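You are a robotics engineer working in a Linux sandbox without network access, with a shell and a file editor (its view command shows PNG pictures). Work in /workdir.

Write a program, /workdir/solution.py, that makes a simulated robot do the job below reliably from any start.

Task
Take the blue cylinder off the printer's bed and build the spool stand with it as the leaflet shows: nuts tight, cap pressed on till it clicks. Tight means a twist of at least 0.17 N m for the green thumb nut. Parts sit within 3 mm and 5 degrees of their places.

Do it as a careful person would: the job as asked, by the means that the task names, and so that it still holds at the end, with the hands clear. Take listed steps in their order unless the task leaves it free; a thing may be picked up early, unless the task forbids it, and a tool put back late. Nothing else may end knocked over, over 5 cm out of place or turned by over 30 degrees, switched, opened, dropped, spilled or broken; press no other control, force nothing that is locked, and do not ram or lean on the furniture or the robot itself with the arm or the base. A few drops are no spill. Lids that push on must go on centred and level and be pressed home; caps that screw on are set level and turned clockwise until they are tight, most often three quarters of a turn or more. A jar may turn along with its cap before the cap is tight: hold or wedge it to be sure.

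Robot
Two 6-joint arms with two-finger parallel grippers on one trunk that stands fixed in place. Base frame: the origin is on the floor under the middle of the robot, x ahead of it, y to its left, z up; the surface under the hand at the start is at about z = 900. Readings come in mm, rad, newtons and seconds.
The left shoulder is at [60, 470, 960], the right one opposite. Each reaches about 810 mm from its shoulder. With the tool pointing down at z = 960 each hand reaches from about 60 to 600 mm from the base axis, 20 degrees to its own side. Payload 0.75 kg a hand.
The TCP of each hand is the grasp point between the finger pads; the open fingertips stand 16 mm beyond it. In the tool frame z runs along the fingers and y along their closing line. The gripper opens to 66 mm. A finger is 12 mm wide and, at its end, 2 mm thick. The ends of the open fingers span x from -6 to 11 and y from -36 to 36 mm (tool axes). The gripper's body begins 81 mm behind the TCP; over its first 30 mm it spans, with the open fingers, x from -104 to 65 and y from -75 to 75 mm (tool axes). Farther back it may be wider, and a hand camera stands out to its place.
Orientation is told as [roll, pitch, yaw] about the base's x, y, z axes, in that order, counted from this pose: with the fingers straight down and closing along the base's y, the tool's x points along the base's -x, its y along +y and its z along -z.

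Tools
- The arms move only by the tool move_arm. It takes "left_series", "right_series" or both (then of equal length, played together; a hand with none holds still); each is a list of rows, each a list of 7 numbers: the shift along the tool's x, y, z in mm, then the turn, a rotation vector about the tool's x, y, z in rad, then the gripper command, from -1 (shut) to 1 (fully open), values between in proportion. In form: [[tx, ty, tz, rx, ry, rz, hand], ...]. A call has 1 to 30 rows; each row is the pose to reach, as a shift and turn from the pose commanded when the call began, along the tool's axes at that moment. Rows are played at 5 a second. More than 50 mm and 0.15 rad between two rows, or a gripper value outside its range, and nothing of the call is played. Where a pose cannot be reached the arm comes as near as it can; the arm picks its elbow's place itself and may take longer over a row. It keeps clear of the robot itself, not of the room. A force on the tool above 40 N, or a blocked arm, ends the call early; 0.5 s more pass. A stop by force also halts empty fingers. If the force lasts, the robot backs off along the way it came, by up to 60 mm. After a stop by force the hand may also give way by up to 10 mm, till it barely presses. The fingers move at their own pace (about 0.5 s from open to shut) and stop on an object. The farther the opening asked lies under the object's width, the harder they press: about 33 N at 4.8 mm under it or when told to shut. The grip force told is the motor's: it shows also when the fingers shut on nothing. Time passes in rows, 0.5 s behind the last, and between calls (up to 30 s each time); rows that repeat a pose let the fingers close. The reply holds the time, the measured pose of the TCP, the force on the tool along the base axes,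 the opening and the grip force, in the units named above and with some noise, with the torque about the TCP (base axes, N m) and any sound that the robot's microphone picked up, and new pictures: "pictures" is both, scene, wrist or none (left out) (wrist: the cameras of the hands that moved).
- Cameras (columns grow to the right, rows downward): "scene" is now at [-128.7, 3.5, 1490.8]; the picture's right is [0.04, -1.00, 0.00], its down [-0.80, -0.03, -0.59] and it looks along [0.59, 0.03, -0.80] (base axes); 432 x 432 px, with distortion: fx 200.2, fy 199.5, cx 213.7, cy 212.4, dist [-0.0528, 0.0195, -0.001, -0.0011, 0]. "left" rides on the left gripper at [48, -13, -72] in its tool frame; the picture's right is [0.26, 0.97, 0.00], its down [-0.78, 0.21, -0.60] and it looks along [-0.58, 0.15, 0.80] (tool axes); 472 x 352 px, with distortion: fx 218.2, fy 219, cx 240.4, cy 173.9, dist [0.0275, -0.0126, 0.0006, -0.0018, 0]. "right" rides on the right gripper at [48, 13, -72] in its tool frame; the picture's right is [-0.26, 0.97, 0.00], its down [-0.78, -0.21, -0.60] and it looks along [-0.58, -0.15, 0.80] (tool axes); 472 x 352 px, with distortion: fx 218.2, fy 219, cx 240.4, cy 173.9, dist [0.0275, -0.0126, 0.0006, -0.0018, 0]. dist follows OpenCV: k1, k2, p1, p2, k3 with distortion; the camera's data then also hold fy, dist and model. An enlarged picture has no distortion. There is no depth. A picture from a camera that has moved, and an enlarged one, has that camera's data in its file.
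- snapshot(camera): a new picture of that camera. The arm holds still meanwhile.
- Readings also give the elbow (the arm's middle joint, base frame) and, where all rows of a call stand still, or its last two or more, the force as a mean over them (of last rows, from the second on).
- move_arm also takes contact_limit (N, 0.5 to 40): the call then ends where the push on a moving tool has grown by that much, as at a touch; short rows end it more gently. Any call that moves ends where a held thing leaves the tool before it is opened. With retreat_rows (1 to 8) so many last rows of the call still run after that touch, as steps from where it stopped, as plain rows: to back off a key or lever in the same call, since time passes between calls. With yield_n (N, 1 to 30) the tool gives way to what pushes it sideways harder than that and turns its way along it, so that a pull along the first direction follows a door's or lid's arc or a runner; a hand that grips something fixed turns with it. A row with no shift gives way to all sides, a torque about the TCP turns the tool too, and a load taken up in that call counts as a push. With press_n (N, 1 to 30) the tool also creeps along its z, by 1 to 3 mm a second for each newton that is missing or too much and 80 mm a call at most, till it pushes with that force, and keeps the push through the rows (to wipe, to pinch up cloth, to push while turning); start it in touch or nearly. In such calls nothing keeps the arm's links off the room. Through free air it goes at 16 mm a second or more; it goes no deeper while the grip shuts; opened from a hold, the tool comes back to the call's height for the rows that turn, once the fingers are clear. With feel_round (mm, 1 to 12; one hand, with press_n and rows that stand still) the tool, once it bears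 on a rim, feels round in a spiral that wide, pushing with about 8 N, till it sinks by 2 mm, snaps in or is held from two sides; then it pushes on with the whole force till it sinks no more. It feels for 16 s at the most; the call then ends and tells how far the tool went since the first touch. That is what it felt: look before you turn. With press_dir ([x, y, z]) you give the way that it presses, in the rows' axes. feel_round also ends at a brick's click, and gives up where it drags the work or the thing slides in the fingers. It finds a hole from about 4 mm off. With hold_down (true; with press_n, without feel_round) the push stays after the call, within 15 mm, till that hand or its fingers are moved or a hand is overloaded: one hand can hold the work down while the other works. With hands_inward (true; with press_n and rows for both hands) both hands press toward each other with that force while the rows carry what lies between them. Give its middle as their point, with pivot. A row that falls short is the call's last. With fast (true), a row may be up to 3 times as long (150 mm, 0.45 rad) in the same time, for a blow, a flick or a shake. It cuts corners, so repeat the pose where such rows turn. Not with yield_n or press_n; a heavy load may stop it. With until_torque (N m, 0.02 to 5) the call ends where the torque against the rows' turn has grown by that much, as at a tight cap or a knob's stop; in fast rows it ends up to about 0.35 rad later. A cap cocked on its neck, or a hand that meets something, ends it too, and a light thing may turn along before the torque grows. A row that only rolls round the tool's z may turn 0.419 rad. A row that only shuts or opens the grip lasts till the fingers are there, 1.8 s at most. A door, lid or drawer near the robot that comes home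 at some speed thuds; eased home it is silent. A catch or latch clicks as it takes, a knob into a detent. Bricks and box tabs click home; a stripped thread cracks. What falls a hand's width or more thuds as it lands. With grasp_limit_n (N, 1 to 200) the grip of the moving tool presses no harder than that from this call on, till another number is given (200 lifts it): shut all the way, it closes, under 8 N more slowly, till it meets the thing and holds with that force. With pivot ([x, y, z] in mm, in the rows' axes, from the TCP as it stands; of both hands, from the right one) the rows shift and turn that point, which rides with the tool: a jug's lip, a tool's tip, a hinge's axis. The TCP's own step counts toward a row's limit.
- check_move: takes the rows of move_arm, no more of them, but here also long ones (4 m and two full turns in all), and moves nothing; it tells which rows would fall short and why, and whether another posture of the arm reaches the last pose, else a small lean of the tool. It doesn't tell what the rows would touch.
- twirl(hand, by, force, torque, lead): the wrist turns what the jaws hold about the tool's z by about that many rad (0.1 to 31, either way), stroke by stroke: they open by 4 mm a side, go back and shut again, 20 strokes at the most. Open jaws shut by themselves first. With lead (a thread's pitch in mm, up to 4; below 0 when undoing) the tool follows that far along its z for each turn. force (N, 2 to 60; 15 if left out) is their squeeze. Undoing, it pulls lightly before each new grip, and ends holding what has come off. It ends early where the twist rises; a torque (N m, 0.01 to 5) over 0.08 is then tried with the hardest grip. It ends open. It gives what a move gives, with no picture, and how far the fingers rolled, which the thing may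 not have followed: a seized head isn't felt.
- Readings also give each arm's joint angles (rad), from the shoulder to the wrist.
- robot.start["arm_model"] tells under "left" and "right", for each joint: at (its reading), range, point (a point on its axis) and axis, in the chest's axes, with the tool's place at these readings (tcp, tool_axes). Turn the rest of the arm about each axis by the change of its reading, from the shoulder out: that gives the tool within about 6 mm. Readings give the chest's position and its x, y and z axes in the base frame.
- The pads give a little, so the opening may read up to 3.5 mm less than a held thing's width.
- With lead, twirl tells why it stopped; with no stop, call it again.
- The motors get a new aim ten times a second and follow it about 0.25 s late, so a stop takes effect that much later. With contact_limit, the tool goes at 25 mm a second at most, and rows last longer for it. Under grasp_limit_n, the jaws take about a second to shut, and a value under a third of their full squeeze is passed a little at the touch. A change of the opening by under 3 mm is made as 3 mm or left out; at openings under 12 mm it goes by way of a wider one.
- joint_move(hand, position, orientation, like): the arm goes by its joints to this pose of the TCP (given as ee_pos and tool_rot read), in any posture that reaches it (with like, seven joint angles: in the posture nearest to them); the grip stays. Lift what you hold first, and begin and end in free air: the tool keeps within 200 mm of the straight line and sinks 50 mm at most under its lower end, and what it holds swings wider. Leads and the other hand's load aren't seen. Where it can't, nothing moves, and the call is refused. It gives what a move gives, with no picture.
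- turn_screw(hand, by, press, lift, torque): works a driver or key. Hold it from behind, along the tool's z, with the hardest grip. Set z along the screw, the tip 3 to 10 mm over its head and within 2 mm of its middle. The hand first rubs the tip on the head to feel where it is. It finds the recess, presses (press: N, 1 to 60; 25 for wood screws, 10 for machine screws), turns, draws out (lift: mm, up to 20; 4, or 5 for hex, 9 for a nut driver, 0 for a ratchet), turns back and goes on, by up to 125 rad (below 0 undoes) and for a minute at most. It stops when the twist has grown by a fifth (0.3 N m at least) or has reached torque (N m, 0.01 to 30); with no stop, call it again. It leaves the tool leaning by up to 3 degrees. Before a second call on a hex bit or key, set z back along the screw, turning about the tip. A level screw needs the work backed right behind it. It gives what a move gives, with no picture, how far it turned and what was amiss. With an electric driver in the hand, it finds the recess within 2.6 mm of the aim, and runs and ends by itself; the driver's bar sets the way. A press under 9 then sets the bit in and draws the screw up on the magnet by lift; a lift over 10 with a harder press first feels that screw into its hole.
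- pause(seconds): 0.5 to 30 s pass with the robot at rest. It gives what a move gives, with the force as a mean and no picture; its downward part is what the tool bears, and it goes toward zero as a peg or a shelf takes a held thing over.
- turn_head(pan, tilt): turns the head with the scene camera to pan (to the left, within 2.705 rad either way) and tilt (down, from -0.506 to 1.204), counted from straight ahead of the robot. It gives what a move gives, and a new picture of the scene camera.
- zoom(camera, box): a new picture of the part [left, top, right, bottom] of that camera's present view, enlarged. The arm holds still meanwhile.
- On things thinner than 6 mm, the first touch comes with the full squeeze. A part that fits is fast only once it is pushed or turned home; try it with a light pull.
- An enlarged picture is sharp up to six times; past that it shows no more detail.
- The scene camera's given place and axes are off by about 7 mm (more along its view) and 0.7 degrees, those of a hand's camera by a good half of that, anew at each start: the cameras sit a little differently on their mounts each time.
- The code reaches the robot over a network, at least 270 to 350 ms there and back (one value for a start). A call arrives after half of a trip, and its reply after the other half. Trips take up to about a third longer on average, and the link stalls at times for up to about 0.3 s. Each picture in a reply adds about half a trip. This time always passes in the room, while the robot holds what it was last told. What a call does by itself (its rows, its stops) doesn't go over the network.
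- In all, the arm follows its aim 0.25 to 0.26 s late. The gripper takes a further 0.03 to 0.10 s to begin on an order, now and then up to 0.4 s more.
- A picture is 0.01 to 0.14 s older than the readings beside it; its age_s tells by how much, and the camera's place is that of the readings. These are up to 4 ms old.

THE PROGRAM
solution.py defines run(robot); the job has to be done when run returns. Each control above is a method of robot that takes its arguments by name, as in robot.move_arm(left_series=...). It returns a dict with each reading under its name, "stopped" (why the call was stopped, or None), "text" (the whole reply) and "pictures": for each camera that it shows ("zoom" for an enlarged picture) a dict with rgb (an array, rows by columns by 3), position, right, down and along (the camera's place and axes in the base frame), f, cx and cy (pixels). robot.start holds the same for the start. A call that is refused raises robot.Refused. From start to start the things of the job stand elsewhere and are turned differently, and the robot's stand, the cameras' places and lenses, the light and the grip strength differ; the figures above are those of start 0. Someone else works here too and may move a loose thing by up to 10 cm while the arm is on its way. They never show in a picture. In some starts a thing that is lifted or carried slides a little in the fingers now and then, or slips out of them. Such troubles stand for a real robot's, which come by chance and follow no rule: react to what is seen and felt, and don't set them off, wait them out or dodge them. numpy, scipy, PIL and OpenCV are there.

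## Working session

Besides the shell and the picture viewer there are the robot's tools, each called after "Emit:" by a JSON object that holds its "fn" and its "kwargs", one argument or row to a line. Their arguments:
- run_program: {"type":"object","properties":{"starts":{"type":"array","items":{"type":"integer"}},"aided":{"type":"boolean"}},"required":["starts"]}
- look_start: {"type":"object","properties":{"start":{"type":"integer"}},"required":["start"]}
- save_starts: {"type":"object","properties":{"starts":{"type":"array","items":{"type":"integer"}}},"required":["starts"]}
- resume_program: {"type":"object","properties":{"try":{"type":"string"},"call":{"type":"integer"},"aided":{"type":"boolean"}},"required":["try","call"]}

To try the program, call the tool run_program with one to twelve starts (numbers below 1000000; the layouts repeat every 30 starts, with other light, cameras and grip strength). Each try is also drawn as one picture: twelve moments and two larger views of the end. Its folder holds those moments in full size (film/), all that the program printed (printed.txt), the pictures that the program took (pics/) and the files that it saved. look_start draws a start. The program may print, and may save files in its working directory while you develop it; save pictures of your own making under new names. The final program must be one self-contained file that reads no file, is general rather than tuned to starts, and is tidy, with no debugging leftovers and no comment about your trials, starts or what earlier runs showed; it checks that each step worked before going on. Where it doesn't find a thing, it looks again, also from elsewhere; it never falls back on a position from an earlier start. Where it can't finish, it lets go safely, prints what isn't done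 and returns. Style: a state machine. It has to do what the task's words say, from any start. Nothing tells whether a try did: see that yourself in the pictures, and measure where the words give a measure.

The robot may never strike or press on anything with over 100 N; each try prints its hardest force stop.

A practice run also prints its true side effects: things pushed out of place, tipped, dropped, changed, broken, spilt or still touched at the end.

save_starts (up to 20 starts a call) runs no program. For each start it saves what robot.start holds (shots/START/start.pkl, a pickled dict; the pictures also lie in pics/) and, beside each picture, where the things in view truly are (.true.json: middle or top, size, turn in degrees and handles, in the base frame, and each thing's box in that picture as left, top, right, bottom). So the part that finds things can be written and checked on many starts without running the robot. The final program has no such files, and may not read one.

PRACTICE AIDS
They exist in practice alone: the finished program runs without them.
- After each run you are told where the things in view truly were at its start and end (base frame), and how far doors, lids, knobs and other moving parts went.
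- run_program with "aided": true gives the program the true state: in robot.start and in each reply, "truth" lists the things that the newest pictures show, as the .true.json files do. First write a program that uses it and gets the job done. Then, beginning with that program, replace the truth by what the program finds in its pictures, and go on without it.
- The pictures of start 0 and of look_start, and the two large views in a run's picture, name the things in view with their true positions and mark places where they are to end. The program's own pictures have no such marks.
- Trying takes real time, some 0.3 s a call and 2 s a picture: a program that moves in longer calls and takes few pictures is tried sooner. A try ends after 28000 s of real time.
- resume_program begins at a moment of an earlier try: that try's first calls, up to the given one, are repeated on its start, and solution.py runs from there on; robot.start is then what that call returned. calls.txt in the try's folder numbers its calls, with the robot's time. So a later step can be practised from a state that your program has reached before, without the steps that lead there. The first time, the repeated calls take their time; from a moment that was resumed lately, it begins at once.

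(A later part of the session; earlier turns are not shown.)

Emit:
{"fn": "run_program", "kwargs": {
  "starts": [2,16,11,6,15,4,17,18,19,22,23,24],
  "aided": true
}}

```text
start 2: the program ran to its end; ended at 840 s after 386 calls; force stops 0; side effects: none; picture: runs/022_start2/film.png
truly, at the start (base frame, mm): spool stand base middle [415.0, -80.0, 931.0], turned -90.0 degrees; blue cylinder middle [737.0, -421.0, 1061.0], turned -103.0 degrees; cone clamp middle [440.0, -380.0, 925.0], turned -45.0 degrees; platter bearing middle [335.0, -230.0, 906.0], turned -141.0 degrees; spool platter middle [404.0, 116.0, 926.0], turned -126.0 degrees; green thumb nut middle [511.0, -196.0, 907.0], turned 130.0 degrees; green thumb nut middle [306.0, -133.0, 907.0], turned 103.0 degrees; end cap middle [285.0, 6.0, 910.0], turned -25.0 degrees; spool stand leaflet middle [385.0, 423.0, 1033.0], turned -91.0 degrees; foam glue dabber middle [615.0, -175.0, 925.0]; open glue pot middle [570.0, -115.0, 909.0], turned -90.0 degrees; cable chain middle [705.0, -363.0, 1229.0], slid to 0.0 (shut 0.0, open 52.0); printed base plate middle [630.0, 300.0, 909.0], turned -86.0 degrees
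truly, at the end (base frame, mm): spool stand base middle [414.0, -80.0, 931.0], turned -90.0 degrees; blue cylinder middle [415.0, -80.0, 982.0], turned -57.0 degrees; cone clamp middle [415.0, -80.0, 939.0], turned -89.0 degrees; spool platter middle [414.0, -81.0, 1002.0], turned -19.0 degrees; green thumb nut middle [415.0, -142.0, 953.0], turned 125.0 degrees; green thumb nut middle [414.0, -18.0, 953.0], turned 68.0 degrees; end cap middle [415.0, -80.0, 1046.0], turned -36.0 degrees; support scrap middle [546.0, -779.0, 905.0], turned 30.0 degrees; printer print button middle [669.0, -671.0, 1052.0], slid to -0.0 (shut 0.0, open 2.0); memory stick middle [600.0, -808.0, 930.0], turned -90.0 degrees; printer heat button middle [669.0, -703.0, 1052.0], slid to -0.0 (shut 0.0, open 2.0); printer home button middle [669.0, -671.0, 1024.0], slid to -0.0 (shut 0.0, open 2.0); printer purge button middle [669.0, -735.0, 1052.0], slid to -0.0 (shut 0.0, open 2.0); printer bed out button middle [669.0, -703.0, 1024.0], slid to -0.0 (shut 0.0, open 2.0); printer stop button middle [669.0, -735.0, 1024.0], slid to -0.0 (shut 0.0, open 2.0); printer unload button middle [669.0, -671.0, 997.0], slid to -0.0 (shut 0.0, open 2.0)
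truly, parts that move: cable chain slides from 0 (shut) to 52 (open) mm: 0 at the start, 0 to 0 on the way, 0 at the end; printer print button slides from 0 (shut) to 2 (open) mm: -0 at the start, -0 to -0 on the way, -0 at the end; printer heat button slides from 0 (shut) to 2 (open) mm: -0 at the start, -0 to -0 on the way, -0 at the end; printer home button slides from 0 (shut) to 2 (open) mm: -0 at the start, -0 to -0 on the way, -0 at the end; printer purge button slides from 0 (shut) to 2 (open) mm: -0 at the start, -0 to -0 on the way, -0 at the end; printer bed out button slides from 0 (shut) to 2 (open) mm: -0 at the start, -0 to -0 on the way, -0 at the end; printer unload button slides from 0 (shut) to 2 (open) mm: -0 at the start, -0 to -0 on the way, -0 at the end; printer stop button slides from 0 (shut) to 2 (open) mm: -0 at the start, -0 to -0 on the way, -0 at the end
[317] platter on the shaft: the right arm: stopped in row 8 (right hand): the held thing left the tool; the commanded pose is now the measured one
The spool stand is built.
calls 386 cpu 57 real 1968

start 16: the program ran to its end; ended at 786 s after 349 calls; force stops 0; side effects: none; picture: runs/022_start16/film.png
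truly, at the start (base frame, mm): spool stand base middle [368.0, -139.0, 931.0], turned -91.0 degrees; blue cylinder middle [745.0, -480.0, 1061.0], turned -106.0 degrees; cone clamp middle [481.0, -451.0, 925.0], turned -64.0 degrees; platter bearing middle [467.0, -291.0, 906.0], turned 77.0 degrees; spool platter middle [349.0, 77.0, 926.0], turned 156.0 degrees; green thumb nut middle [480.0, -142.0, 907.0], turned 99.0 degrees; green thumb nut middle [327.0, -340.0, 907.0], turned -114.0 degrees; end cap middle [491.0, 6.0, 910.0], turned 81.0 degrees; spool stand leaflet middle [400.0, 370.0, 1033.0], turned -90.0 degrees; cable chain middle [705.0, -413.0, 1229.0], slid to 0.0 (shut 0.0, open 52.0); foam glue dabber middle [615.0, -225.0, 925.0]; open glue pot middle [570.0, -165.0, 909.0], turned -90.0 degrees
truly, at the end (base frame, mm): spool stand base middle [367.0, -139.0, 931.0], turned -91.0 degrees; blue cylinder middle [367.0, -139.0, 982.0], turned -57.0 degrees; cone clamp middle [367.0, -139.0, 939.0], turned -91.0 degrees; spool platter middle [367.0, -139.0, 1002.0], turned 141.0 degrees; green thumb nut middle [368.0, -77.0, 953.0], turned -46.0 degrees; green thumb nut middle [366.0, -201.0, 953.0], turned -134.0 degrees; end cap middle [367.0, -139.0, 1046.0], turned 80.0 degrees; support scrap middle [546.0, -829.0, 905.0], turned 30.0 degrees; printer print button middle [669.0, -721.0, 1052.0], slid to -0.0 (shut 0.0, open 2.0); printer home button middle [669.0, -721.0, 1024.0], slid to -0.0 (shut 0.0, open 2.0); printer heat button middle [669.0, -753.0, 1052.0], slid to -0.0 (shut 0.0, open 2.0); printer bed out button middle [669.0, -753.0, 1024.0], slid to -0.0 (shut 0.0, open 2.0); printer unload button middle [669.0, -721.0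, 997.0], slid to -0.0 (shut 0.0, open 2.0); printer purge button middle [669.0, -785.0, 1052.0], slid to -0.0 (shut 0.0, open 2.0); printer load button middle [669.0, -753.0, 997.0], slid to -0.0 (shut 0.0, open 2.0); memory stick middle [600.0, -858.0, 930.0], turned -90.0 degrees
truly, parts that move: cable chain slides from 0 (shut) to 52 (open) mm: 0 at the start, 0 to 0 on the way, 0 at the end; printer print button slides from 0 (shut) to 2 (open) mm: -0 at the start, -0 to -0 on the way, -0 at the end; printer home button slides from 0 (shut) to 2 (open) mm: -0 at the start, -0 to -0 on the way, -0 at the end; printer heat button slides from 0 (shut) to 2 (open) mm: -0 at the start, -0 to -0 on the way, -0 at the end; printer bed out button slides from 0 (shut) to 2 (open) mm: -0 at the start, -0 to -0 on the way, -0 at the end; printer unload button slides from 0 (shut) to 2 (open) mm: -0 at the start, -0 to -0 on the way, -0 at the end; printer purge button slides from 0 (shut) to 2 (open) mm: -0 at the start, -0 to -0 on the way, -0 at the end; laptop lid turns from 0 (shut) to 135 (open) degrees: 123 at the start, 123 to 123 on the way, 123 at the end
The spool stand is built.
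calls 349 cpu 57 real 1833

start 11: the program ran to its end; ended at 976 s after 420 calls; force stops 0; side effects: none; picture: runs/022_start11/film.png
truly, at the start (base frame, mm): spool stand base middle [415.0, 70.0, 931.0], turned -90.0 degrees; blue cylinder middle [766.0, -291.0, 1061.0], turned -100.0 degrees; cone clamp middle [531.0, -218.0, 925.0], turned 166.0 degrees; platter bearing middle [315.0, 249.0, 906.0], turned -174.0 degrees; spool platter middle [432.0, 269.0, 926.0], turned 66.0 degrees; green thumb nut middle [357.0, -118.0, 907.0], turned -63.0 degrees; green thumb nut middle [518.0, 112.0, 907.0], turned -30.0 degrees; end cap middle [510.0, 51.0, 910.0], turned 10.0 degrees; open glue pot middle [570.0, 35.0, 909.0], turned -90.0 degrees; foam glue dabber middle [615.0, -25.0, 925.0]; sanding block middle [605.0, 290.0, 915.0], turned -32.0 degrees; sponge middle [635.0, 145.0, 916.0]; spool stand leaflet middle [400.0, 570.0, 1033.0], turned -90.0 degrees
truly, at the end (base frame, mm): spool stand base middle [417.0, 68.0, 931.0], turned -90.0 degrees; blue cylinder middle [417.0, 67.0, 982.0], turned -65.0 degrees; cone clamp middle [416.0, 68.0, 939.0], turned 90.0 degrees; platter bearing middle [417.0, 68.0, 970.0], turned -169.0 degrees; spool platter middle [417.0, 67.0, 1002.0], turned 3.0 degrees; green thumb nut middle [417.0, 6.0, 953.0], turned -85.0 degrees; green thumb nut middle [416.0, 130.0, 953.0], turned -66.0 degrees; end cap middle [417.0, 67.0, 1046.0], turned 64.0 degrees; support scrap middle [546.0, -629.0, 905.0], turned 30.0 degrees; memory stick middle [600.0, -658.0, 930.0], turned -90.0 degrees; memory stick middle [600.0, -692.0, 930.0], turned -90.0 degrees; stick rack middle [600.0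, -675.0, 907.0], turned -90.0 degrees; printer purge button middle [669.0, -585.0, 1052.0], slid to -0.0 (shut 0.0, open 2.0); printer stop button middle [669.0, -585.0, 1024.0], slid to -0.0 (shut 0.0, open 2.0); printer heat button middle [669.0, -553.0, 1052.0], slid to -0.0 (shut 0.0, open 2.0); printer bed out button middle [669.0, -553.0, 1024.0], slid to -0.0 (shut 0.0, open 2.0)
truly, parts that move: printer purge button slides from 0 (shut) to 2 (open) mm: -0 at the start, -0 to -0 on the way, -0 at the end; printer stop button slides from 0 (shut) to 2 (open) mm: -0 at the start, -0 to -0 on the way, -0 at the end; printer heat button slides from 0 (shut) to 2 (open) mm: -0 at the start, -0 to -0 on the way, -0 at the end; printer bed out button slides from 0 (shut) to 2 (open) mm: -0 at the start, -0 to -0 on the way, -0 at the end; printer print button slides from 0 (shut) to 2 (open) mm: -0 at the start, -0 to -0 on the way, -0 at the end; laptop lid turns from 0 (shut) to 135 (open) degrees: 123 at the start, 123 to 123 on the way, 123 at the end; cable chain slides from 0 (shut) to 52 (open) mm: 0 at the start, 0 to 0 on the way, 0 at the end; print bed slides from 0 (shut) to 150 (open) mm: 150 at the start, 150 to 150 on the way, 150 at the end
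[64] clamp on the studs: the right arm: stopped in row 5 (right hand): the held thing left the tool; the commanded pose is now the measured one
[105] clamp on the studs: the part has not gone down to its place
[247] second nut tight: the part is no longer where it was
The spool stand is built.
calls 420 cpu 68 real 2145

start 6: the program ran to its end; ended at 885 s after 408 calls; force stops 0; side effects: none; picture: runs/022_start6/film.png
truly, at the start (base frame, mm): spool stand base middle [397.0, -124.0, 931.0], turned -80.0 degrees; blue cylinder middle [720.0, -394.0, 1061.0], turned -48.0 degrees; cone clamp middle [533.0, -365.0, 925.0], turned -144.0 degrees; platter bearing middle [349.0, -313.0, 906.0], turned 65.0 degrees; spool platter middle [457.0, 111.0, 926.0], turned 176.0 degrees; green thumb nut middle [306.0, 68.0, 907.0], turned 129.0 degrees; green thumb nut middle [535.0, -32.0, 907.0], turned -34.0 degrees; end cap middle [358.0, 160.0, 910.0], turned -146.0 degrees; foam glue dabber middle [615.0, -175.0, 925.0]; open glue pot middle [570.0, -115.0, 909.0], turned -90.0 degrees; cable chain middle [705.0, -363.0, 1229.0], slid to 0.0 (shut 0.0, open 52.0); spool stand leaflet middle [408.0, 417.0, 1033.0], turned -89.0 degrees; sanding block middle [605.0, 140.0, 915.0], turned -32.0 degrees; sponge middle [635.0, -5.0, 916.0]; print bed middle [747.0, -422.0, 984.0], slid to 150.0 (shut 0.0, open 150.0)
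truly, at the end (base frame, mm): spool stand base middle [395.0, -125.0, 931.0], turned -80.0 degrees; blue cylinder middle [395.0, -125.0, 982.0], turned -8.0 degrees; cone clamp middle [395.0, -124.0, 939.0], turned -80.0 degrees; spool platter middle [395.0, -124.0, 1002.0], turned 165.0 degrees; green thumb nut middle [384.0, -64.0, 953.0], turned 98.0 degrees; green thumb nut middle [406.0, -186.0, 953.0], turned -79.0 degrees; end cap middle [395.0, -125.0, 1046.0], turned -165.0 degrees; support scrap middle [546.0, -779.0, 905.0], turned 30.0 degrees; printer print button middle [669.0, -671.0, 1052.0], slid to -0.0 (shut 0.0, open 2.0); memory stick middle [600.0, -808.0, 930.0], turned -90.0 degrees; printer heat button middle [669.0, -703.0, 1052.0], slid to -0.0 (shut 0.0, open 2.0); printer home button middle [669.0, -671.0, 1024.0], slid to -0.0 (shut 0.0, open 2.0); printer purge button middle [669.0, -735.0, 1052.0], slid to -0.0 (shut 0.0, open 2.0); printer bed out button middle [669.0, -703.0, 1024.0], slid to -0.0 (shut 0.0, open 2.0); printer stop button middle [669.0, -735.0, 1024.0], slid to -0.0 (shut 0.0, open 2.0); printer unload button middle [669.0, -671.0, 997.0], slid to -0.0 (shut 0.0, open 2.0)
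truly, parts that move: cable chain slides from 0 (shut) to 52 (open) mm: 0 at the start, 0 to 0 on the way, 0 at the end; print bed slides from 0 (shut) to 150 (open) mm: 150 at the start, 150 to 150 on the way, 150 at the end; printer heat button slides from 0 (shut) to 2 (open) mm: -0 at the start, -0 to -0 on the way, -0 at the end; printer home button slides from 0 (shut) to 2 (open) mm: -0 at the start, -0 to -0 on the way, -0 at the end; printer bed out button slides from 0 (shut) to 2 (open) mm: -0 at the start, -0 to -0 on the way, -0 at the end; printer stop button slides from 0 (shut) to 2 (open) mm: -0 at the start, -0 to -0 on the way, -0 at the end; printer load button slides from 0 (shut) to 2 (open) mm: -0 at the start, -0 to -0 on the way, -0 at the end; printer print button slides from 0 (shut) to 2 (open) mm: -0 at the start, -0 to -0 on the way, -0 at the end
[304] bearing on the shaft: the part is no longer where it was
[341] platter on the shaft: the right arm: stopped in row 5 (right hand): the held thing left the tool; the commanded pose is now the measured one
The spool stand is built.
calls 408 cpu 62 real 2008

start 15: the program ran to its end; ended at 834 s after 364 calls; force stops 0; side effects: none; picture: runs/022_start15/film.png
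truly, at the start (base frame, mm): spool stand base middle [427.0, -41.0, 931.0], turned -89.0 degrees; blue cylinder middle [792.0, -305.0, 1062.0], turned 166.0 degrees; cone clamp middle [485.0, -267.0, 925.0], turned 35.0 degrees; platter bearing middle [356.0, -199.0, 906.0], turned -17.0 degrees; spool platter middle [460.0, 163.0, 926.0], turned -89.0 degrees; green thumb nut middle [338.0, -265.0, 907.0], turned 121.0 degrees; green thumb nut middle [535.0, 50.0, 907.0], turned -82.0 degrees; end cap middle [301.0, 70.0, 910.0], turned -10.0 degrees; open glue pot middle [570.0, -65.0, 909.0], turned -90.0 degrees; spool stand leaflet middle [424.0, 444.0, 1033.0], turned -89.0 degrees; foam glue dabber middle [615.0, -125.0, 925.0]; sanding block middle [605.0, 190.0, 915.0], turned -32.0 degrees; sponge middle [635.0, 45.0, 916.0]
truly, at the end (base frame, mm): spool stand base middle [427.0, -42.0, 931.0], turned -88.0 degrees; blue cylinder middle [427.0, -42.0, 982.0], turned -145.0 degrees; cone clamp middle [427.0, -41.0, 939.0], turned 92.0 degrees; spool platter middle [427.0, -42.0, 1002.0], turned 170.0 degrees; green thumb nut middle [429.0, -104.0, 953.0], turned 96.0 degrees; green thumb nut middle [425.0, 20.0, 953.0], turned -144.0 degrees; end cap middle [427.0, -42.0, 1046.0], turned -27.0 degrees; support scrap middle [546.0, -729.0, 905.0], turned 30.0 degrees; memory stick middle [600.0, -758.0, 930.0], turned -90.0 degrees; memory stick middle [600.0, -792.0, 930.0], turned -90.0 degrees; printer heat button middle [669.0, -653.0, 1052.0], slid to -0.0 (shut 0.0, open 2.0); printer purge button middle [669.0, -685.0, 1052.0], slid to -0.0 (shut 0.0, open 2.0); printer print button middle [669.0, -621.0, 1052.0], slid to -0.0 (shut 0.0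, open 2.0); stick rack middle [600.0, -775.0, 907.0], turned -90.0 degrees; printer bed out button middle [669.0, -653.0, 1024.0], slid to -0.0 (shut 0.0, open 2.0); printer stop button middle [669.0, -685.0, 1024.0], slid to -0.0 (shut 0.0, open 2.0)
truly, parts that move: printer heat button slides from 0 (shut) to 2 (open) mm: -0 at the start, -0 to -0 on the way, -0 at the end; printer purge button slides from 0 (shut) to 2 (open) mm: -0 at the start, -0 to -0 on the way, -0 at the end; printer print button slides from 0 (shut) to 2 (open) mm: -0 at the start, -0 to -0 on the way, -0 at the end; printer bed out button slides from 0 (shut) to 2 (open) mm: -0 at the start, -0 to -0 on the way, -0 at the end; laptop lid turns from 0 (shut) to 135 (open) degrees: 123 at the start, 123 to 123 on the way, 123 at the end; cable chain slides from 0 (shut) to 52 (open) mm: 0 at the start, 0 to 0 on the way, 0 at the end; print bed slides from 0 (shut) to 150 (open) mm: 150 at the start, 150 to 150 on the way, 150 at the end; printer gantry slides from 0 (shut) to 162 (open) mm: 0 at the start, 0 to 0 on the way, 0 at the end
The spool stand is built.
calls 364 cpu 52 real 1905

start 4: the program ran to its end; ended at 814 s after 362 calls; force stops 0; side effects: none; picture: runs/022_start4/film.png
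truly, at the start (base frame, mm): spool stand base middle [408.0, 84.0, 931.0], turned -92.0 degrees; blue cylinder middle [727.0, -237.0, 1061.0], turned -142.0 degrees; cone clamp middle [453.0, -180.0, 925.0], turned 79.0 degrees; platter bearing middle [293.0, 15.0, 906.0], turned -136.0 degrees; spool platter middle [461.0, 257.0, 926.0], turned -104.0 degrees; green thumb nut middle [318.0, -56.0, 907.0], turned -5.0 degrees; green thumb nut middle [500.0, 152.0, 907.0], turned -105.0 degrees; end cap middle [321.0, 273.0, 910.0], turned -111.0 degrees; open glue pot middle [570.0, 35.0, 909.0], turned -90.0 degrees; sanding block middle [605.0, 290.0, 915.0], turned -32.0 degrees; foam glue dabber middle [615.0, -25.0, 925.0]; sponge middle [635.0, 145.0, 916.0]; spool stand leaflet middle [400.0, 570.0, 1033.0], turned -90.0 degrees
truly, at the end (base frame, mm): spool stand base middle [407.0, 83.0, 931.0], turned -92.0 degrees; blue cylinder middle [407.0, 83.0, 982.0], turned -112.0 degrees; cone clamp middle [407.0, 83.0, 939.0], turned 88.0 degrees; platter bearing middle [407.0, 83.0, 970.0], turned -130.0 degrees; spool platter middle [407.0, 83.0, 1002.0], turned -150.0 degrees; green thumb nut middle [405.0, 21.0, 953.0], turned -43.0 degrees; green thumb nut middle [409.0, 145.0, 953.0], turned -151.0 degrees; end cap middle [407.0, 83.0, 1046.0], turned -123.0 degrees; support scrap middle [546.0, -629.0, 905.0], turned 30.0 degrees; memory stick middle [600.0, -658.0, 930.0], turned -90.0 degrees; memory stick middle [600.0, -692.0, 930.0], turned -90.0 degrees; stick rack middle [600.0, -675.0, 907.0], turned -90.0 degrees; printer purge button middle [669.0, -585.0, 1052.0], slid to -0.0 (shut 0.0, open 2.0); printer stop button middle [669.0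, -585.0, 1024.0], slid to -0.0 (shut 0.0, open 2.0); printer heat button middle [669.0, -553.0, 1052.0], slid to -0.0 (shut 0.0, open 2.0); printer bed out button middle [669.0, -553.0, 1024.0], slid to -0.0 (shut 0.0, open 2.0)
truly, parts that move: printer purge button slides from 0 (shut) to 2 (open) mm: -0 at the start, -0 to -0 on the way, -0 at the end; printer stop button slides from 0 (shut) to 2 (open) mm: -0 at the start, -0 to -0 on the way, -0 at the end; printer heat button slides from 0 (shut) to 2 (open) mm: -0 at the start, -0 to -0 on the way, -0 at the end; printer bed out button slides from 0 (shut) to 2 (open) mm: -0 at the start, -0 to -0 on the way, -0 at the end; printer print button slides from 0 (shut) to 2 (open) mm: -0 at the start, -0 to -0 on the way, -0 at the end; printer load button slides from 0 (shut) to 2 (open) mm: -0 at the start, -0 to -0 on the way, -0 at the end; laptop lid turns from 0 (shut) to 135 (open) degrees: 123 at the start, 123 to 123 on the way, 123 at the end; cable chain slides from 0 (shut) to 52 (open) mm: 0 at the start, 0 to 0 on the way, 0 at the end
The spool stand is built.
calls 362 cpu 54 real 1906

start 17: the program ran to its end; ended at 805 s after 350 calls; force stops 0; side effects: none; picture: runs/022_start17/film.png
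truly, at the start (base frame, mm): spool stand base middle [510.0, 60.0, 931.0], turned -85.0 degrees; blue cylinder middle [800.0, -272.0, 1061.0], turned -96.0 degrees; cone clamp middle [550.0, -217.0, 925.0], turned -18.0 degrees; platter bearing middle [361.0, 28.0, 906.0], turned -118.0 degrees; spool platter middle [502.0, 248.0, 926.0], turned -80.0 degrees; green thumb nut middle [342.0, -133.0, 907.0], turned -52.0 degrees; green thumb nut middle [382.0, 180.0, 907.0], turned -115.0 degrees; end cap middle [395.0, 294.0, 910.0], turned 105.0 degrees; open glue pot middle [620.0, 35.0, 909.0], turned -90.0 degrees; sanding block middle [655.0, 290.0, 915.0], turned -32.0 degrees; sponge middle [685.0, 145.0, 916.0]; foam glue dabber middle [665.0, -25.0, 925.0]; spool stand leaflet middle [440.0, 556.0, 1033.0], turned -83.0 degrees
truly, at the end (base frame, mm): spool stand base middle [507.0, 60.0, 931.0], turned -84.0 degrees; blue cylinder middle [508.0, 59.0, 982.0], turned -60.0 degrees; cone clamp middle [508.0, 59.0, 939.0], turned 96.0 degrees; platter bearing middle [507.0, 59.0, 970.0], turned -104.0 degrees; spool platter middle [507.0, 59.0, 1002.0], turned -130.0 degrees; green thumb nut middle [514.0, -2.0, 954.0], turned 120.0 degrees; green thumb nut middle [501.0, 121.0, 953.0], turned -159.0 degrees; end cap middle [508.0, 59.0, 1046.0], turned -12.0 degrees; support scrap middle [596.0, -629.0, 905.0], turned 30.0 degrees; memory stick middle [650.0, -658.0, 930.0], turned -90.0 degrees; memory stick middle [650.0, -692.0, 930.0], turned -90.0 degrees; stick rack middle [650.0, -675.0, 907.0], turned -90.0 degrees
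truly, parts that move: laptop lid turns from 0 (shut) to 135 (open) degrees: 123 at the start, 123 to 123 on the way, 123 at the end; cable chain slides from 0 (shut) to 52 (open) mm: 0 at the start, 0 to 0 on the way, 0 at the end; print bed slides from 0 (shut) to 150 (open) mm: 150 at the start, 150 to 150 on the way, 150 at the end; printer gantry slides from 0 (shut) to 162 (open) mm: 0 at the start, 0 to 0 on the way, 0 at the end; printer print button slides from 0 (shut) to 2 (open) mm: -0 at the start, -0 to -0 on the way, -0 at the end; print head slides from 0 (shut) to 100 (open) mm: 0 at the start, 0 to 0 on the way, 0 at the end; printer heat button slides from 0 (shut) to 2 (open) mm: -0 at the start, -0 to -0 on the way, -0 at the end; printer power switch turns from -12 (shut) to 12 (open) degrees: 12 at the start, 12 to 12 on the way, 12 at the end
The spool stand is built.
calls 350 cpu 51 real 1920

start 18: the program ran to its end; ended at 884 s after 379 calls; force stops 0; side effects: none; picture: runs/022_start18/film.png
truly, at the start (base frame, mm): spool stand base middle [454.0, -40.0, 931.0], turned 77.0 degrees; blue cylinder middle [778.0, -358.0, 1061.0], turned -178.0 degrees; cone clamp middle [451.0, -320.0, 925.0], turned 156.0 degrees; platter bearing middle [367.0, -211.0, 906.0], turned -111.0 degrees; spool platter middle [466.0, 144.0, 926.0], turned 80.0 degrees; green thumb nut middle [334.0, 170.0, 907.0], turned -25.0 degrees; green thumb nut middle [341.0, 26.0, 907.0], turned -94.0 degrees; end cap middle [328.0, 111.0, 910.0], turned 177.0 degrees; open glue pot middle [570.0, -65.0, 909.0], turned -90.0 degrees; foam glue dabber middle [615.0, -125.0, 925.0]; sanding block middle [605.0, 190.0, 915.0],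 turned -32.0 degrees; spool stand leaflet middle [397.0, 448.0, 1033.0], turned -92.0 degrees; sponge middle [635.0, 45.0, 916.0]; cable chain middle [705.0, -313.0, 1229.0], slid to 0.0 (shut 0.0, open 52.0)
truly, at the end (base frame, mm): spool stand base middle [453.0, -40.0, 931.0], turned 77.0 degrees; blue cylinder middle [453.0, -40.0, 982.0], turned -142.0 degrees; cone clamp middle [453.0, -40.0, 939.0], turned -103.0 degrees; spool platter middle [453.0, -40.0, 1002.0], turned -14.0 degrees; green thumb nut middle [467.0, 20.0, 953.0], turned -109.0 degrees; green thumb nut middle [439.0, -101.0, 953.0], turned -144.0 degrees; end cap middle [453.0, -40.0, 1046.0], turned 159.0 degrees; support scrap middle [546.0, -729.0, 905.0], turned 30.0 degrees; memory stick middle [600.0, -758.0, 930.0], turned -90.0 degrees; memory stick middle [600.0, -792.0, 930.0], turned -90.0 degrees; printer heat button middle [669.0, -653.0, 1052.0], slid to -0.0 (shut 0.0, open 2.0); printer purge button middle [669.0, -685.0, 1052.0], slid to -0.0 (shut 0.0, open 2.0); stick rack middle [600.0, -775.0, 907.0], turned -90.0 degrees; printer print button middle [669.0, -621.0, 1052.0], slid to -0.0 (shut 0.0, open 2.0); printer stop button middle [669.0, -685.0, 1024.0], slid to -0.0 (shut 0.0, open 2.0); printer power switch middle [667.0, -628.0, 959.0], turned to 12.0 degrees (shut -12.0, open 12.0)
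truly, parts that move: cable chain slides from 0 (shut) to 52 (open) mm: 0 at the start, 0 to 0 on the way, 0 at the end; printer heat button slides from 0 (shut) to 2 (open) mm: -0 at the start, -0 to -0 on the way, -0 at the end; printer purge button slides from 0 (shut) to 2 (open) mm: -0 at the start, -0 to -0 on the way, -0 at the end; printer print button slides from 0 (shut) to 2 (open) mm: -0 at the start, -0 to -0 on the way, -0 at the end; printer bed out button slides from 0 (shut) to 2 (open) mm: -0 at the start, -0 to -0 on the way, -0 at the end; printer stop button slides from 0 (shut) to 2 (open) mm: -0 at the start, -0 to -0 on the way, -0 at the end; printer home button slides from 0 (shut) to 2 (open) mm: -0 at the start, -0 to -0 on the way, -0 at the end; printer load button slides from 0 (shut) to 2 (open) mm: -0 at the start, -0 to -0 on the way, -0 at the end
The spool stand is built.
calls 379 cpu 56 real 2056

start 19: the program ran to its end; ended at 854 s after 379 calls; force stops 0; side effects: none; picture: runs/022_start19/film.png
truly, at the start (base frame, mm): spool stand base middle [422.0, 42.0, 931.0], turned 106.0 degrees; blue cylinder middle [756.0, -208.0, 1061.0], turned 3.0 degrees; cone clamp middle [531.0, -180.0, 925.0], turned 20.0 degrees; platter bearing middle [373.0, -184.0, 906.0], turned 142.0 degrees; spool platter middle [460.0, 215.0, 926.0], turned -83.0 degrees; green thumb nut middle [280.0, 214.0, 907.0], turned -5.0 degrees; green thumb nut middle [311.0, 109.0, 907.0], turned 136.0 degrees; end cap middle [295.0, -55.0, 910.0], turned 125.0 degrees; open glue pot middle [570.0, 35.0, 909.0], turned -90.0 degrees; sanding block middle [605.0, 290.0, 915.0], turned -32.0 degrees; sponge middle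 [635.0, 145.0, 916.0]; foam glue dabber middle [615.0, -25.0, 925.0]; spool stand leaflet middle [384.0, 565.0, 1033.0], turned -90.0 degrees
truly, at the end (base frame, mm): spool stand base middle [421.0, 41.0, 931.0], turned 105.0 degrees; blue cylinder middle [421.0, 41.0, 982.0], turned 35.0 degrees; cone clamp middle [421.0, 41.0, 939.0], turned 106.0 degrees; spool platter middle [421.0, 42.0, 1002.0], turned -101.0 degrees; green thumb nut middle [405.0, 101.0, 953.0], turned -30.0 degrees; green thumb nut middle [438.0, -18.0, 953.0], turned 95.0 degrees; end cap middle [421.0, 41.0, 1046.0], turned 141.0 degrees; support scrap middle [546.0, -629.0, 905.0], turned 30.0 degrees; memory stick middle [600.0, -658.0, 930.0], turned -90.0 degrees; memory stick middle [600.0, -692.0, 930.0], turned -90.0 degrees; stick rack middle [600.0, -675.0, 907.0], turned -90.0 degrees; printer purge button middle [669.0, -585.0, 1052.0], slid to -0.0 (shut 0.0, open 2.0); printer stop button middle [669.0, -585.0, 1024.0], slid to -0.0 (shut 0.0, open 2.0); printer heat button middle [669.0, -553.0, 1052.0], slid to -0.0 (shut 0.0, open 2.0); printer bed out button middle [669.0, -553.0, 1024.0], slid to -0.0 (shut 0.0, open 2.0); printer print button middle [669.0, -521.0, 1052.0], slid to -0.0 (shut 0.0, open 2.0)
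truly, parts that move: printer purge button slides from 0 (shut) to 2 (open) mm: -0 at the start, -0 to -0 on the way, -0 at the end; printer stop button slides from 0 (shut) to 2 (open) mm: -0 at the start, -0 to -0 on the way, -0 at the end; printer heat button slides from 0 (shut) to 2 (open) mm: -0 at the start, -0 to -0 on the way, -0 at the end; printer bed out button slides from 0 (shut) to 2 (open) mm: -0 at the start, -0 to -0 on the way, -0 at the end; printer print button slides from 0 (shut) to 2 (open) mm: -0 at the start, -0 to -0 on the way, -0 at the end; laptop lid turns from 0 (shut) to 135 (open) degrees: 123 at the start, 123 to 123 on the way, 123 at the end; cable chain slides from 0 (shut) to 52 (open) mm: 0 at the start, 0 to 0 on the way, 0 at the end; print bed slides from 0 (shut) to 150 (open) mm: 150 at the start, 150 to 150 on the way, 150 at the end
[176] second nut tight: the part is no longer where it was
The spool stand is built.
calls 379 cpu 59 real 1965

start 22: the program ran to its end; ended at 849 s after 378 calls; force stops 0; side effects: none; picture: runs/022_start22/film.png
truly, at the start (base frame, mm): spool stand base middle [436.0, 44.0, 931.0], turned -68.0 degrees; blue cylinder middle [721.0, -255.0, 1061.0], turned -100.0 degrees; cone clamp middle [519.0, -262.0, 925.0], turned -20.0 degrees; platter bearing middle [385.0, -113.0, 906.0], turned 135.0 degrees; spool platter middle [458.0, 215.0, 926.0], turned -90.0 degrees; green thumb nut middle [404.0, 319.0, 907.0], turned 106.0 degrees; green thumb nut middle [486.0, -117.0, 907.0], turned -147.0 degrees; end cap middle [305.0, 241.0, 910.0], turned 106.0 degrees; open glue pot middle [570.0, 35.0, 909.0], turned -90.0 degrees; foam glue dabber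 middle [615.0, -25.0, 925.0]; sponge middle [635.0, 145.0, 916.0]; sanding block middle [605.0, 290.0, 915.0], turned -32.0 degrees
truly, at the end (base frame, mm): spool stand base middle [440.0, 43.0, 931.0], turned -67.0 degrees; blue cylinder middle [440.0, 43.0, 982.0], turned -61.0 degrees; cone clamp middle [440.0, 43.0, 939.0], turned 114.0 degrees; platter bearing middle [440.0, 43.0, 970.0], turned 139.0 degrees; spool platter middle [440.0, 43.0, 1002.0], turned -105.0 degrees; green thumb nut middle [415.0, 100.0, 953.0], turned 3.0 degrees; green thumb nut middle [464.0, -14.0, 953.0], turned -174.0 degrees; end cap middle [440.0, 43.0, 1046.0], turned 101.0 degrees; memory stick middle [600.0, -658.0, 930.0], turned -90.0 degrees; memory stick middle [600.0, -692.0, 930.0], turned -90.0 degrees; stick rack middle [600.0, -675.0, 907.0], turned -90.0 degrees; printer purge button middle [669.0, -585.0, 1052.0], slid to -0.0 (shut 0.0, open 2.0); printer heat button middle [669.0, -553.0, 1052.0], slid to -0.0 (shut 0.0, open 2.0); printer print button middle [669.0, -521.0, 1052.0], slid to -0.0 (shut 0.0, open 2.0)
truly, parts that move: printer heat button slides from 0 (shut) to 2 (open) mm: -0 at the start, -0 to -0 on the way, -0 at the end; printer print button slides from 0 (shut) to 2 (open) mm: -0 at the start, -0 to -0 on the way, -0 at the end; printer purge button slides from 0 (shut) to 2 (open) mm: -0 at the start, -0 to -0 on the way, -0 at the end; printer stop button slides from 0 (shut) to 2 (open) mm: -0 at the start, -0 to -0 on the way, -0 at the end; printer bed out button slides from 0 (shut) to 2 (open) mm: -0 at the start, -0 to -0 on the way, -0 at the end; laptop lid turns from 0 (shut) to 135 (open) degrees: 123 at the start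, 123 to 123 on the way, 123 at the end; cable chain slides from 0 (shut) to 52 (open) mm: 0 at the start, 0 to 0 on the way, 0 at the end; print bed slides from 0 (shut) to 150 (open) mm: 150 at the start, 150 to 150 on the way, 150 at the end
[95] first nut tight: the part is no longer where it was
The spool stand is built.
calls 378 cpu 57 real 1906

start 23: the program ran to its end; ended at 807 s after 368 calls; force stops 0; side effects: none; picture: runs/022_start23/film.png
truly, at the start (base frame, mm): spool stand base middle [408.0, 35.0, 931.0], turned 69.0 degrees; blue cylinder middle [768.0, -221.0, 1061.0], turned 125.0 degrees; cone clamp middle [508.0, -277.0, 925.0], turned 39.0 degrees; platter bearing middle [448.0, -126.0, 906.0], turned -53.0 degrees; spool platter middle [425.0, 223.0, 926.0], turned 156.0 degrees; green thumb nut middle [288.0, 187.0, 907.0], turned -16.0 degrees; green thumb nut middle [341.0, -130.0, 907.0], turned 176.0 degrees; end cap middle [534.0, 100.0, 910.0], turned 96.0 degrees; open glue pot middle [570.0, 35.0, 909.0], turned -90.0 degrees; foam glue dabber middle [615.0, -25.0, 925.0]; sponge middle [635.0, 145.0, 916.0]; sanding block middle [605.0, 290.0, 915.0], turned -32.0 degrees
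truly, at the end (base frame, mm): spool stand base middle [407.0, 35.0, 931.0], turned 69.0 degrees; blue cylinder middle [407.0, 35.0, 982.0], turned 135.0 degrees; cone clamp middle [407.0, 35.0, 939.0], turned 69.0 degrees; spool platter middle [408.0, 35.0, 1002.0], turned 140.0 degrees; green thumb nut middle [430.0, 93.0, 953.0], turned -71.0 degrees; green thumb nut middle [385.0, -23.0, 953.0], turned 154.0 degrees; end cap middle [407.0, 35.0, 1046.0], turned 83.0 degrees; support scrap middle [546.0, -629.0, 905.0], turned 30.0 degrees; memory stick middle [600.0, -658.0, 930.0], turned -90.0 degrees; memory stick middle [600.0, -692.0, 930.0], turned -90.0 degrees; stick rack middle [600.0, -675.0, 907.0], turned -90.0 degrees; printer purge button middle [669.0, -585.0, 1052.0], slid to -0.0 (shut 0.0, open 2.0); printer stop button middle [669.0, -585.0, 1024.0], slid to -0.0 (shut 0.0, open 2.0); printer heat button middle [669.0, -553.0, 1052.0], slid to -0.0 (shut 0.0, open 2.0); printer bed out button middle [669.0, -553.0, 1024.0], slid to -0.0 (shut 0.0, open 2.0)
truly, parts that move: printer purge button slides from 0 (shut) to 2 (open) mm: -0 at the start, -0 to -0 on the way, -0 at the end; printer heat button slides from 0 (shut) to 2 (open) mm: -0 at the start, -0 to -0 on the way, -0 at the end; printer stop button slides from 0 (shut) to 2 (open) mm: -0 at the start, -0 to -0 on the way, -0 at the end; printer bed out button slides from 0 (shut) to 2 (open) mm: -0 at the start, -0 to -0 on the way, -0 at the end; laptop lid turns from 0 (shut) to 135 (open) degrees: 123 at the start, 123 to 123 on the way, 123 at the end; cable chain slides from 0 (shut) to 52 (open) mm: 0 at the start, 0 to 0 on the way, 0 at the end; print bed slides from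 0 (shut) to 150 (open) mm: 150 at the start, 150 to 150 on the way, 150 at the end; printer gantry slides from 0 (shut) to 162 (open) mm: 0 at the start, 0 to 0 on the way, 0 at the end
[186] second nut tight: the part is no longer where it was
The spool stand is built.
calls 368 cpu 56 real 1858

start 24: the program ran to its end; ended at 831 s after 374 calls; force stops 0; side effects: none; picture: runs/022_start24/film.png
truly, at the start (base frame, mm): spool stand base middle [480.0, 28.0, 931.0], turned -96.0 degrees; blue cylinder middle [823.0, -331.0, 1061.0], turned -84.0 degrees; cone clamp middle [522.0, -169.0, 925.0], turned 163.0 degrees; platter bearing middle [477.0, -303.0, 906.0], turned -2.0 degrees; spool platter middle [519.0, 226.0, 926.0], turned 93.0 degrees; green thumb nut middle [354.0, -89.0, 907.0], turned 6.0 degrees; green thumb nut middle [358.0, 110.0, 907.0], turned -70.0 degrees; end cap middle [418.0, 211.0, 910.0], turned -96.0 degrees; open glue pot middle [620.0, -15.0, 909.0], turned -90.0 degrees; foam glue dabber middle [665.0, -75.0, 925.0]
truly, at the end (base frame, mm): spool stand base middle [479.0, 28.0, 931.0], turned -94.0 degrees; blue cylinder middle [479.0, 28.0, 982.0], turned -49.0 degrees; cone clamp middle [479.0, 29.0, 939.0], turned -94.0 degrees; spool platter middle [479.0, 28.0, 1002.0], turned 32.0 degrees; green thumb nut middle [475.0, -34.0, 953.0], turned -34.0 degrees; green thumb nut middle [484.0, 90.0, 953.0], turned -112.0 degrees; end cap middle [479.0, 28.0, 1046.0], turned 149.0 degrees; memory stick middle [650.0, -708.0, 930.0], turned -90.0 degrees; memory stick middle [650.0, -742.0, 930.0], turned -90.0 degrees; stick rack middle [650.0, -725.0, 907.0], turned -90.0 degrees
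truly, parts that move: laptop lid turns from 0 (shut) to 135 (open) degrees: 123 at the start, 123 to 123 on the way, 123 at the end; top bench drawer unit drawer slides from 0 (shut) to 445 (open) mm: 0 at the start, 0 to 0 on the way, 0 at the end; cable chain slides from 0 (shut) to 52 (open) mm: 0 at the start, 0 to 0 on the way, 0 at the end; print bed slides from 0 (shut) to 150 (open) mm: 150 at the start, 150 to 150 on the way, 150 at the end; printer gantry slides from 0 (shut) to 162 (open) mm: 0 at the start, 0 to 0 on the way, 0 at the end; print head slides from 0 (shut) to 100 (open) mm: 0 at the start, 0 to 0 on the way, 0 at the end; printer home button slides from 0 (shut) to 2 (open) mm: -0 at the start, -0 to -0 on the way, -0 at the end; printer unload button slides from 0 (shut) to 2 (open) mm: -0 at the start, -0 to -0 on the way, -0 at the end
The spool stand is built.
calls 374 cpu 54 real 2035
```

```bash
cd /workdir; cat dev/nutyaw.py; python3 dev/nutyaw.py $(cd runs; ls -d 022_*)
```

```text
import pickle,sys,numpy as np,re
def entries(run):
    f=open(f'/workdir/runs/{run}/log.pkl','rb')
    while True:
        try: yield pickle.load(f)
        except EOFError: return
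for run in sys.argv[1:]:
    tw={int(l.split()[0]):float(l.split()[3]) for l in open(f'/workdir/runs/{run}/trace.txt') if len(l.split())>3 and l.split()[2]=='twist'}
    tr={};state=None;gf=0;base=None
    for n,name,kw,d in entries(run):
        if name=='state': state=kw['state'];continue
        gf=max(gf,d.get('left_gripper_force',0),d.get('right_gripper_force',0))
        for t in d.get('truth',[]) or []:
            if t['name']=='spool stand base': base=t
        for t in d.get('truth',[]) or []:
            if 'nut' in t['name'] and 950<t['centre'][2]<961 and state in('check','steady','spin','tighten','recover') and base:
                dx=np.array(t['centre'][:2])-base['centre'][:2]
                k=int(np.sign(dx@[np.cos(np.radians(base['yaw'])),np.sin(np.radians(base['yaw']))]))
                y=t['yaw']-base['yaw']
                if k not in tr: tr[k]=dict(last=y,tot=0,seq=[],first=y,lo=-1e9,hi=1e9,all=[])
                e=tr[k];dy=(e['last']-y+60)%360-60;e['tot']+=dy;e['last']=y
                z=t['centre'][2];e['lo']=max(e['lo'],(z-.5-959.5)*360+e['tot']);e['hi']=min(e['hi'],(z+.5-959.5)*360+e['tot'] if e['tot']>60 else 1e9)
                if dy: e['all'].append(int(dy))
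                if n in tw and name=='move_arm' and k==list(tr)[-1]: e['seq'].append(f"{e['tot']:.0f}({tw[n]:.2f})")
    print(run,'grip',gf)
    for k,e in tr.items(): print('  ',k,'offset',e['lo'],e['hi'],'first steps',e['all'][:5],'tot',e['tot'],' '.join(e['seq']))
022_start11 grip 23.6
   1 offset -23.0 2.0 first steps [110, 114, 1, 112, 112] tot 2189.0 2024(-0.03) 2078(0.10) 2132(0.07) 2179(0.24) 2189(0.11) 2189(0.16) 2190(0.19)
   -1 offset -28.0 -5.0 first steps [137, 140, 140, 135, 140] tot 2192.0 2072(0.05) 2124(0.05) 2175(0.21) 2191(0.29) 2192(0.28)
022_start15 grip 33.7
   -1 offset -21.0 -3.0 first steps [110, 1, 113, 1, 114] tot 2197.0 1908(0.02) 1961(0.01) 2014(0.03) 2066(-0.01) 2119(-0.00) 2173(0.15) 2195(0.29) 2196(0.29) 2197(0.31)
   1 offset -50.0 2.0 first steps [120, 121, 121, 121, 122] tot 2195.0 2058(0.12) 2110(0.09) 2163(0.17) 2193(0.51) 2195(0.44)
022_start16 grip 33.8
   1 offset -30.0 -11.0 first steps [138, 136, 139, 136, 140] tot 2197.0 2189(0.10) 2195(0.36) 2197(0.27) 2197(0.31)
   -1 offset -21.0 -10.0 first steps [92, 93, 95, 95, 1] tot 2197.0 1988(0.04) 2043(0.09) 2098(0.07) 2150(0.09) 2195(0.32) 2197(0.32)
022_start17 grip 33.8
   -1 offset -42.0 -13.0 first steps [130, 1, 129, 128, 130] tot 2208.0 1944(-0.03) 1998(0.03) 2049(0.01) 2102(0.01) 2156(0.04) 2190(0.34) 2196(0.20) 2208(0.16) 2208(0.20)
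   1 offset -17.0 15.0 first steps [99, 1, 93, 91, 91] tot 1979.0 1872(0.05) 1919(0.31) 1979(0.17)
022_start18 grip 22.7
   -1 offset -25.0 9.0 first steps [146, 146, 144, 145, 148] tot 2192.0 1923(0.10) 1976(0.10) 2029(0.12) 2076(0.08) 2132(0.08) 2171(0.18) 2189(0.36) 2191(0.44) 2192(0.47) 2192(0.38)
   1 offset -27.0 -11.0 first steps [90, 1, 89, 1, 89] tot 2188.0 2133(0.06) 2185(0.34) 2187(0.38) 2188(0.36)
022_start19 grip 23.6
   1 offset -15.0 -15.0 first steps [157, 155, 153, 150, 150] tot 2186.0 1823(0.01) 1876(0.03) 1929(0.05) 1981(0.03) 2035(0.02) 2089(0.02) 2141(0.02) 2186(0.28) 2186(0.28)
   -1 offset -41.0 5.0 first steps [103, 104, 104, 103, 105] tot 2188.0 1861(0.11) 1913(0.09) 1968(0.12) 2022(0.13) 2067(0.18) 2119(0.25) 2168(0.19) 2184(0.15) 2187(0.12) 2188(0.15)
022_start2 grip 29.8
   -1 offset -25.0 0.0 first steps [113, 111, 111, 115, 112] tot 2206.0 2026(-0.02) 2078(0.03) 2133(-0.01) 2181(0.24) 2194(0.23) 2194(0.24) 2206(0.15) 2207(0.20) 2207(0.15)
   1 offset -21.0 15.0 first steps [136, 138, 134, 138, 136] tot 2193.0 1916(0.08) 1968(0.10) 2021(0.09) 2074(0.10) 2125(0.11) 2177(0.24) 2193(0.33) 2193(0.30)
022_start22 grip 33.8
   -1 offset -31.0 14.0 first steps [159, 156, 1, 153, 155] tot 2198.0 2024(-0.01) 2075(-0.02) 2129(0.02) 2183(0.24) 2198(0.13) 2198(0.07)
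   1 offset -20.0 -4.0 first steps [98, 1, 94, 92, 91] tot 2197.0 1892(0.06) 1949(0.19) 2004(0.17) 2057(0.15) 2102(0.21) 2156(0.09) 2190(0.25) 2196(0.25) 2196(0.20) 2197(0.24)
022_start23 grip 33.9
   -1 offset -31.0 -9.0 first steps [136, 140, 140, 134, 139] tot 2191.0 1791(0.08) 1843(0.14) 1897(0.12) 1950(0.12) 2003(0.15) 2055(0.08) 2109(0.15) 2163(0.15) 2190(0.35) 2191(0.39)
   1 offset -67.0 -12.0 first steps [120, 120, 121, 119, 1] tot 2195.0 2041(0.06) 2093(0.12) 2148(0.12) 2181(0.33) 2192(0.28) 2195(0.31) 2195(0.28)
022_start24 grip 33.9
   1 offset -20.0 -1.0 first steps [111, 116, 113, 111, 111] tot 2196.0 1911(0.06) 1965(0.08) 2019(0.09) 2071(0.09) 2123(0.07) 2177(0.26) 2195(0.29) 2196(0.27) 2196(0.30)
   -1 offset -24.0 -6.0 first steps [111, 111, 113, 1, 112] tot 2216.0 1904(0.07) 1958(0.08) 2013(0.07) 2066(-0.01) 2119(0.07) 2171(0.23) 2192(0.33) 2196(0.37) 2204(0.16) 2215(0.23) 2216(0.29) 2216(0.29)
022_start4 grip 33.7
   1 offset -16.0 10.0 first steps [122, 125, 1, 122, 1] tot 2194.0 1932(0.08) 1984(0.10) 2037(0.08) 2091(0.12) 2143(0.14) 2188(0.45) 2193(0.27) 2193(0.30) 2193(0.23)
   -1 offset -32.0 -8.0 first steps [137, 138, 136, -1, 139] tot 2196.0 2072(0.01) 2124(0.04) 2177(0.27) 2195(0.33) 2195(0.27) 2196(0.31)
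022_start6 grip 29.7
   -1 offset -21.0 -7.0 first steps [112, 104, 108, 106, 104] tot 2201.0 1793(-0.07) 1848(0.01) 1898(-0.11) 1952(-0.04) 2009(-0.04) 2065(-0.06) 2119(-0.01) 2167(0.02) 2192(0.20) 2198(0.03) 2199(-0.02) 2202(0.06) 2202(0.12) 2203(0.06)
   1 offset -23.0 -3.0 first steps [131, 1, 126, 126, 129] tot 2192.0 1928(0.07) 1980(0.14) 2033(0.10) 2085(0.13) 2137(0.09) 2185(0.44) 2191(0.23) 2191(0.26) 2192(0.21)
```

```bash
cd /workdir && grep -H capgap runs/022_*/trace.txt | sed 's/runs.022_//; s/.trace.txt://' | awk '{print}' | cut -c1-110
```

```text
start11 408  953.3   capgap 0.30 tilt 0.022 clicked False [(1048.0, 0)]
start11 412  959.8   capgap 0.55 tilt 0.035 clicked False [(1048.0, 0)]
start11 414  962.7   capgap 0.39 tilt 0.034 clicked False [(1047.0, 0)]
start11 418  969.0   capgap -0.88 tilt 0.019 clicked True [(1046.0, 0)]
start15 353  812.5   capgap 1.11 tilt 0.002 clicked False [(1048.0, 0)]
start15 356  817.0   capgap 1.16 tilt 0.012 clicked False [(1048.0, 0)]
start15 358  819.9   capgap 0.60 tilt 0.072 clicked False [(1047.0, 4)]
start15 362  825.7   capgap -0.49 tilt 0.020 clicked True [(1046.0, 0)]
start16 338  764.5   capgap 1.06 tilt 0.003 clicked False [(1048.0, 0)]
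start16 341  769.0   capgap 1.21 tilt 0.012 clicked False [(1048.0, 0)]
start16 343  771.6   capgap 0.83 tilt 0.006 clicked False [(1047.0, 0)]
start16 347  777.0   capgap -0.17 tilt 0.005 clicked True [(1046.0, 0)]
start17 341  787.1   capgap 0.20 tilt 0.009 clicked False [(1048.0, 0)]
start17 344  791.7   capgap 0.98 tilt 0.010 clicked False [(1048.0, 0)]
start17 348  797.9   capgap -0.86 tilt 0.012 clicked True [(1046.0, 0)]
start18 367  860.6   capgap 1.29 tilt 0.018 clicked False [(1048.0, 0)]
start18 373  869.6   capgap 1.02 tilt 0.020 clicked False [(1047.0, 1)]
start18 377  875.4   capgap -0.10 tilt 0.015 clicked True [(1046.0, 0)]
start19 361  825.1   capgap -0.00 tilt 0.014 clicked False [(1048.0, 0)]
start19 365  831.1   capgap -0.20 tilt 0.017 clicked False [(1047.0, 2)]
start19 367  833.4   capgap 0.48 tilt 0.115 clicked False [(1048.0, 5)]
start19 371  838.5   capgap 0.38 tilt 0.029 clicked False [(1048.0, 0)]
start19 373  841.4   capgap 0.00 tilt 0.026 clicked False [(1047.0, 0)]
start19 377  847.2   capgap -1.13 tilt 0.010 clicked True [(1046.0, 0)]
start2 376  819.4   capgap 0.79 tilt 0.005 clicked False [(1048.0, 0)]
start2 380  825.8   capgap 0.93 tilt 0.007 clicked False [(1047.0, 1)]
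start2 384  831.9   capgap -0.17 tilt 0.008 clicked True [(1046.0, 0)]
start22 367  828.7   capgap 0.57 tilt 0.003 clicked False [(1048.0, 0)]
start22 370  833.8   capgap 0.69 tilt 0.003 clicked False [(1048.0, 0)]
start22 372  836.3   capgap 0.13 tilt 0.049 clicked False [(1047.0, 2)]
start22 376  842.0   capgap -0.64 tilt 0.002 clicked True [(1046.0, 0)]
start23 359  788.9   capgap 1.23 tilt 0.005 clicked False [(1048.0, 0)]
start23 362  793.8   capgap 1.18 tilt 0.012 clicked False [(1048.0, 0)]
start23 366  800.6   capgap -0.62 tilt 0.006 clicked True [(1046.0, 0)]
start24 363  810.7   capgap -0.14 tilt 0.009 clicked False [(1048.0, 0)]
start24 366  815.1   capgap 0.50 tilt 0.024 clicked False [(1048.0, 0)]
start24 368  818.2   capgap 0.20 tilt 0.054 clicked False [(1047.0, 2)]
start24 372  824.1   capgap -1.08 tilt 0.015 clicked True [(1046.0, 0)]
start4 348  788.7   capgap 0.85 tilt 0.004 clicked False [(1048.0, 0)]
start4 354  797.2   capgap 0.74 tilt 0.012 clicked False [(1048.0, 0)]
start4 356  800.0   capgap 0.20 tilt 0.017 clicked False [(1047.0, 1)]
start4 360  806.8   capgap -0.85 tilt 0.002 clicked True [(1046.0, 0)]
start6 396  862.6   capgap 0.94 tilt 0.003 clicked False [(1048.0, 0)]
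start6 400  868.9   capgap 1.03 tilt 0.004 clicked False [(1048.0, 0)]
start6 402  871.4   capgap 0.67 tilt 0.010 clicked False [(1047.0, 1)]
start6 406  876.9   capgap -0.41 tilt 0.005 clicked True [(1046.0, 0)]
```

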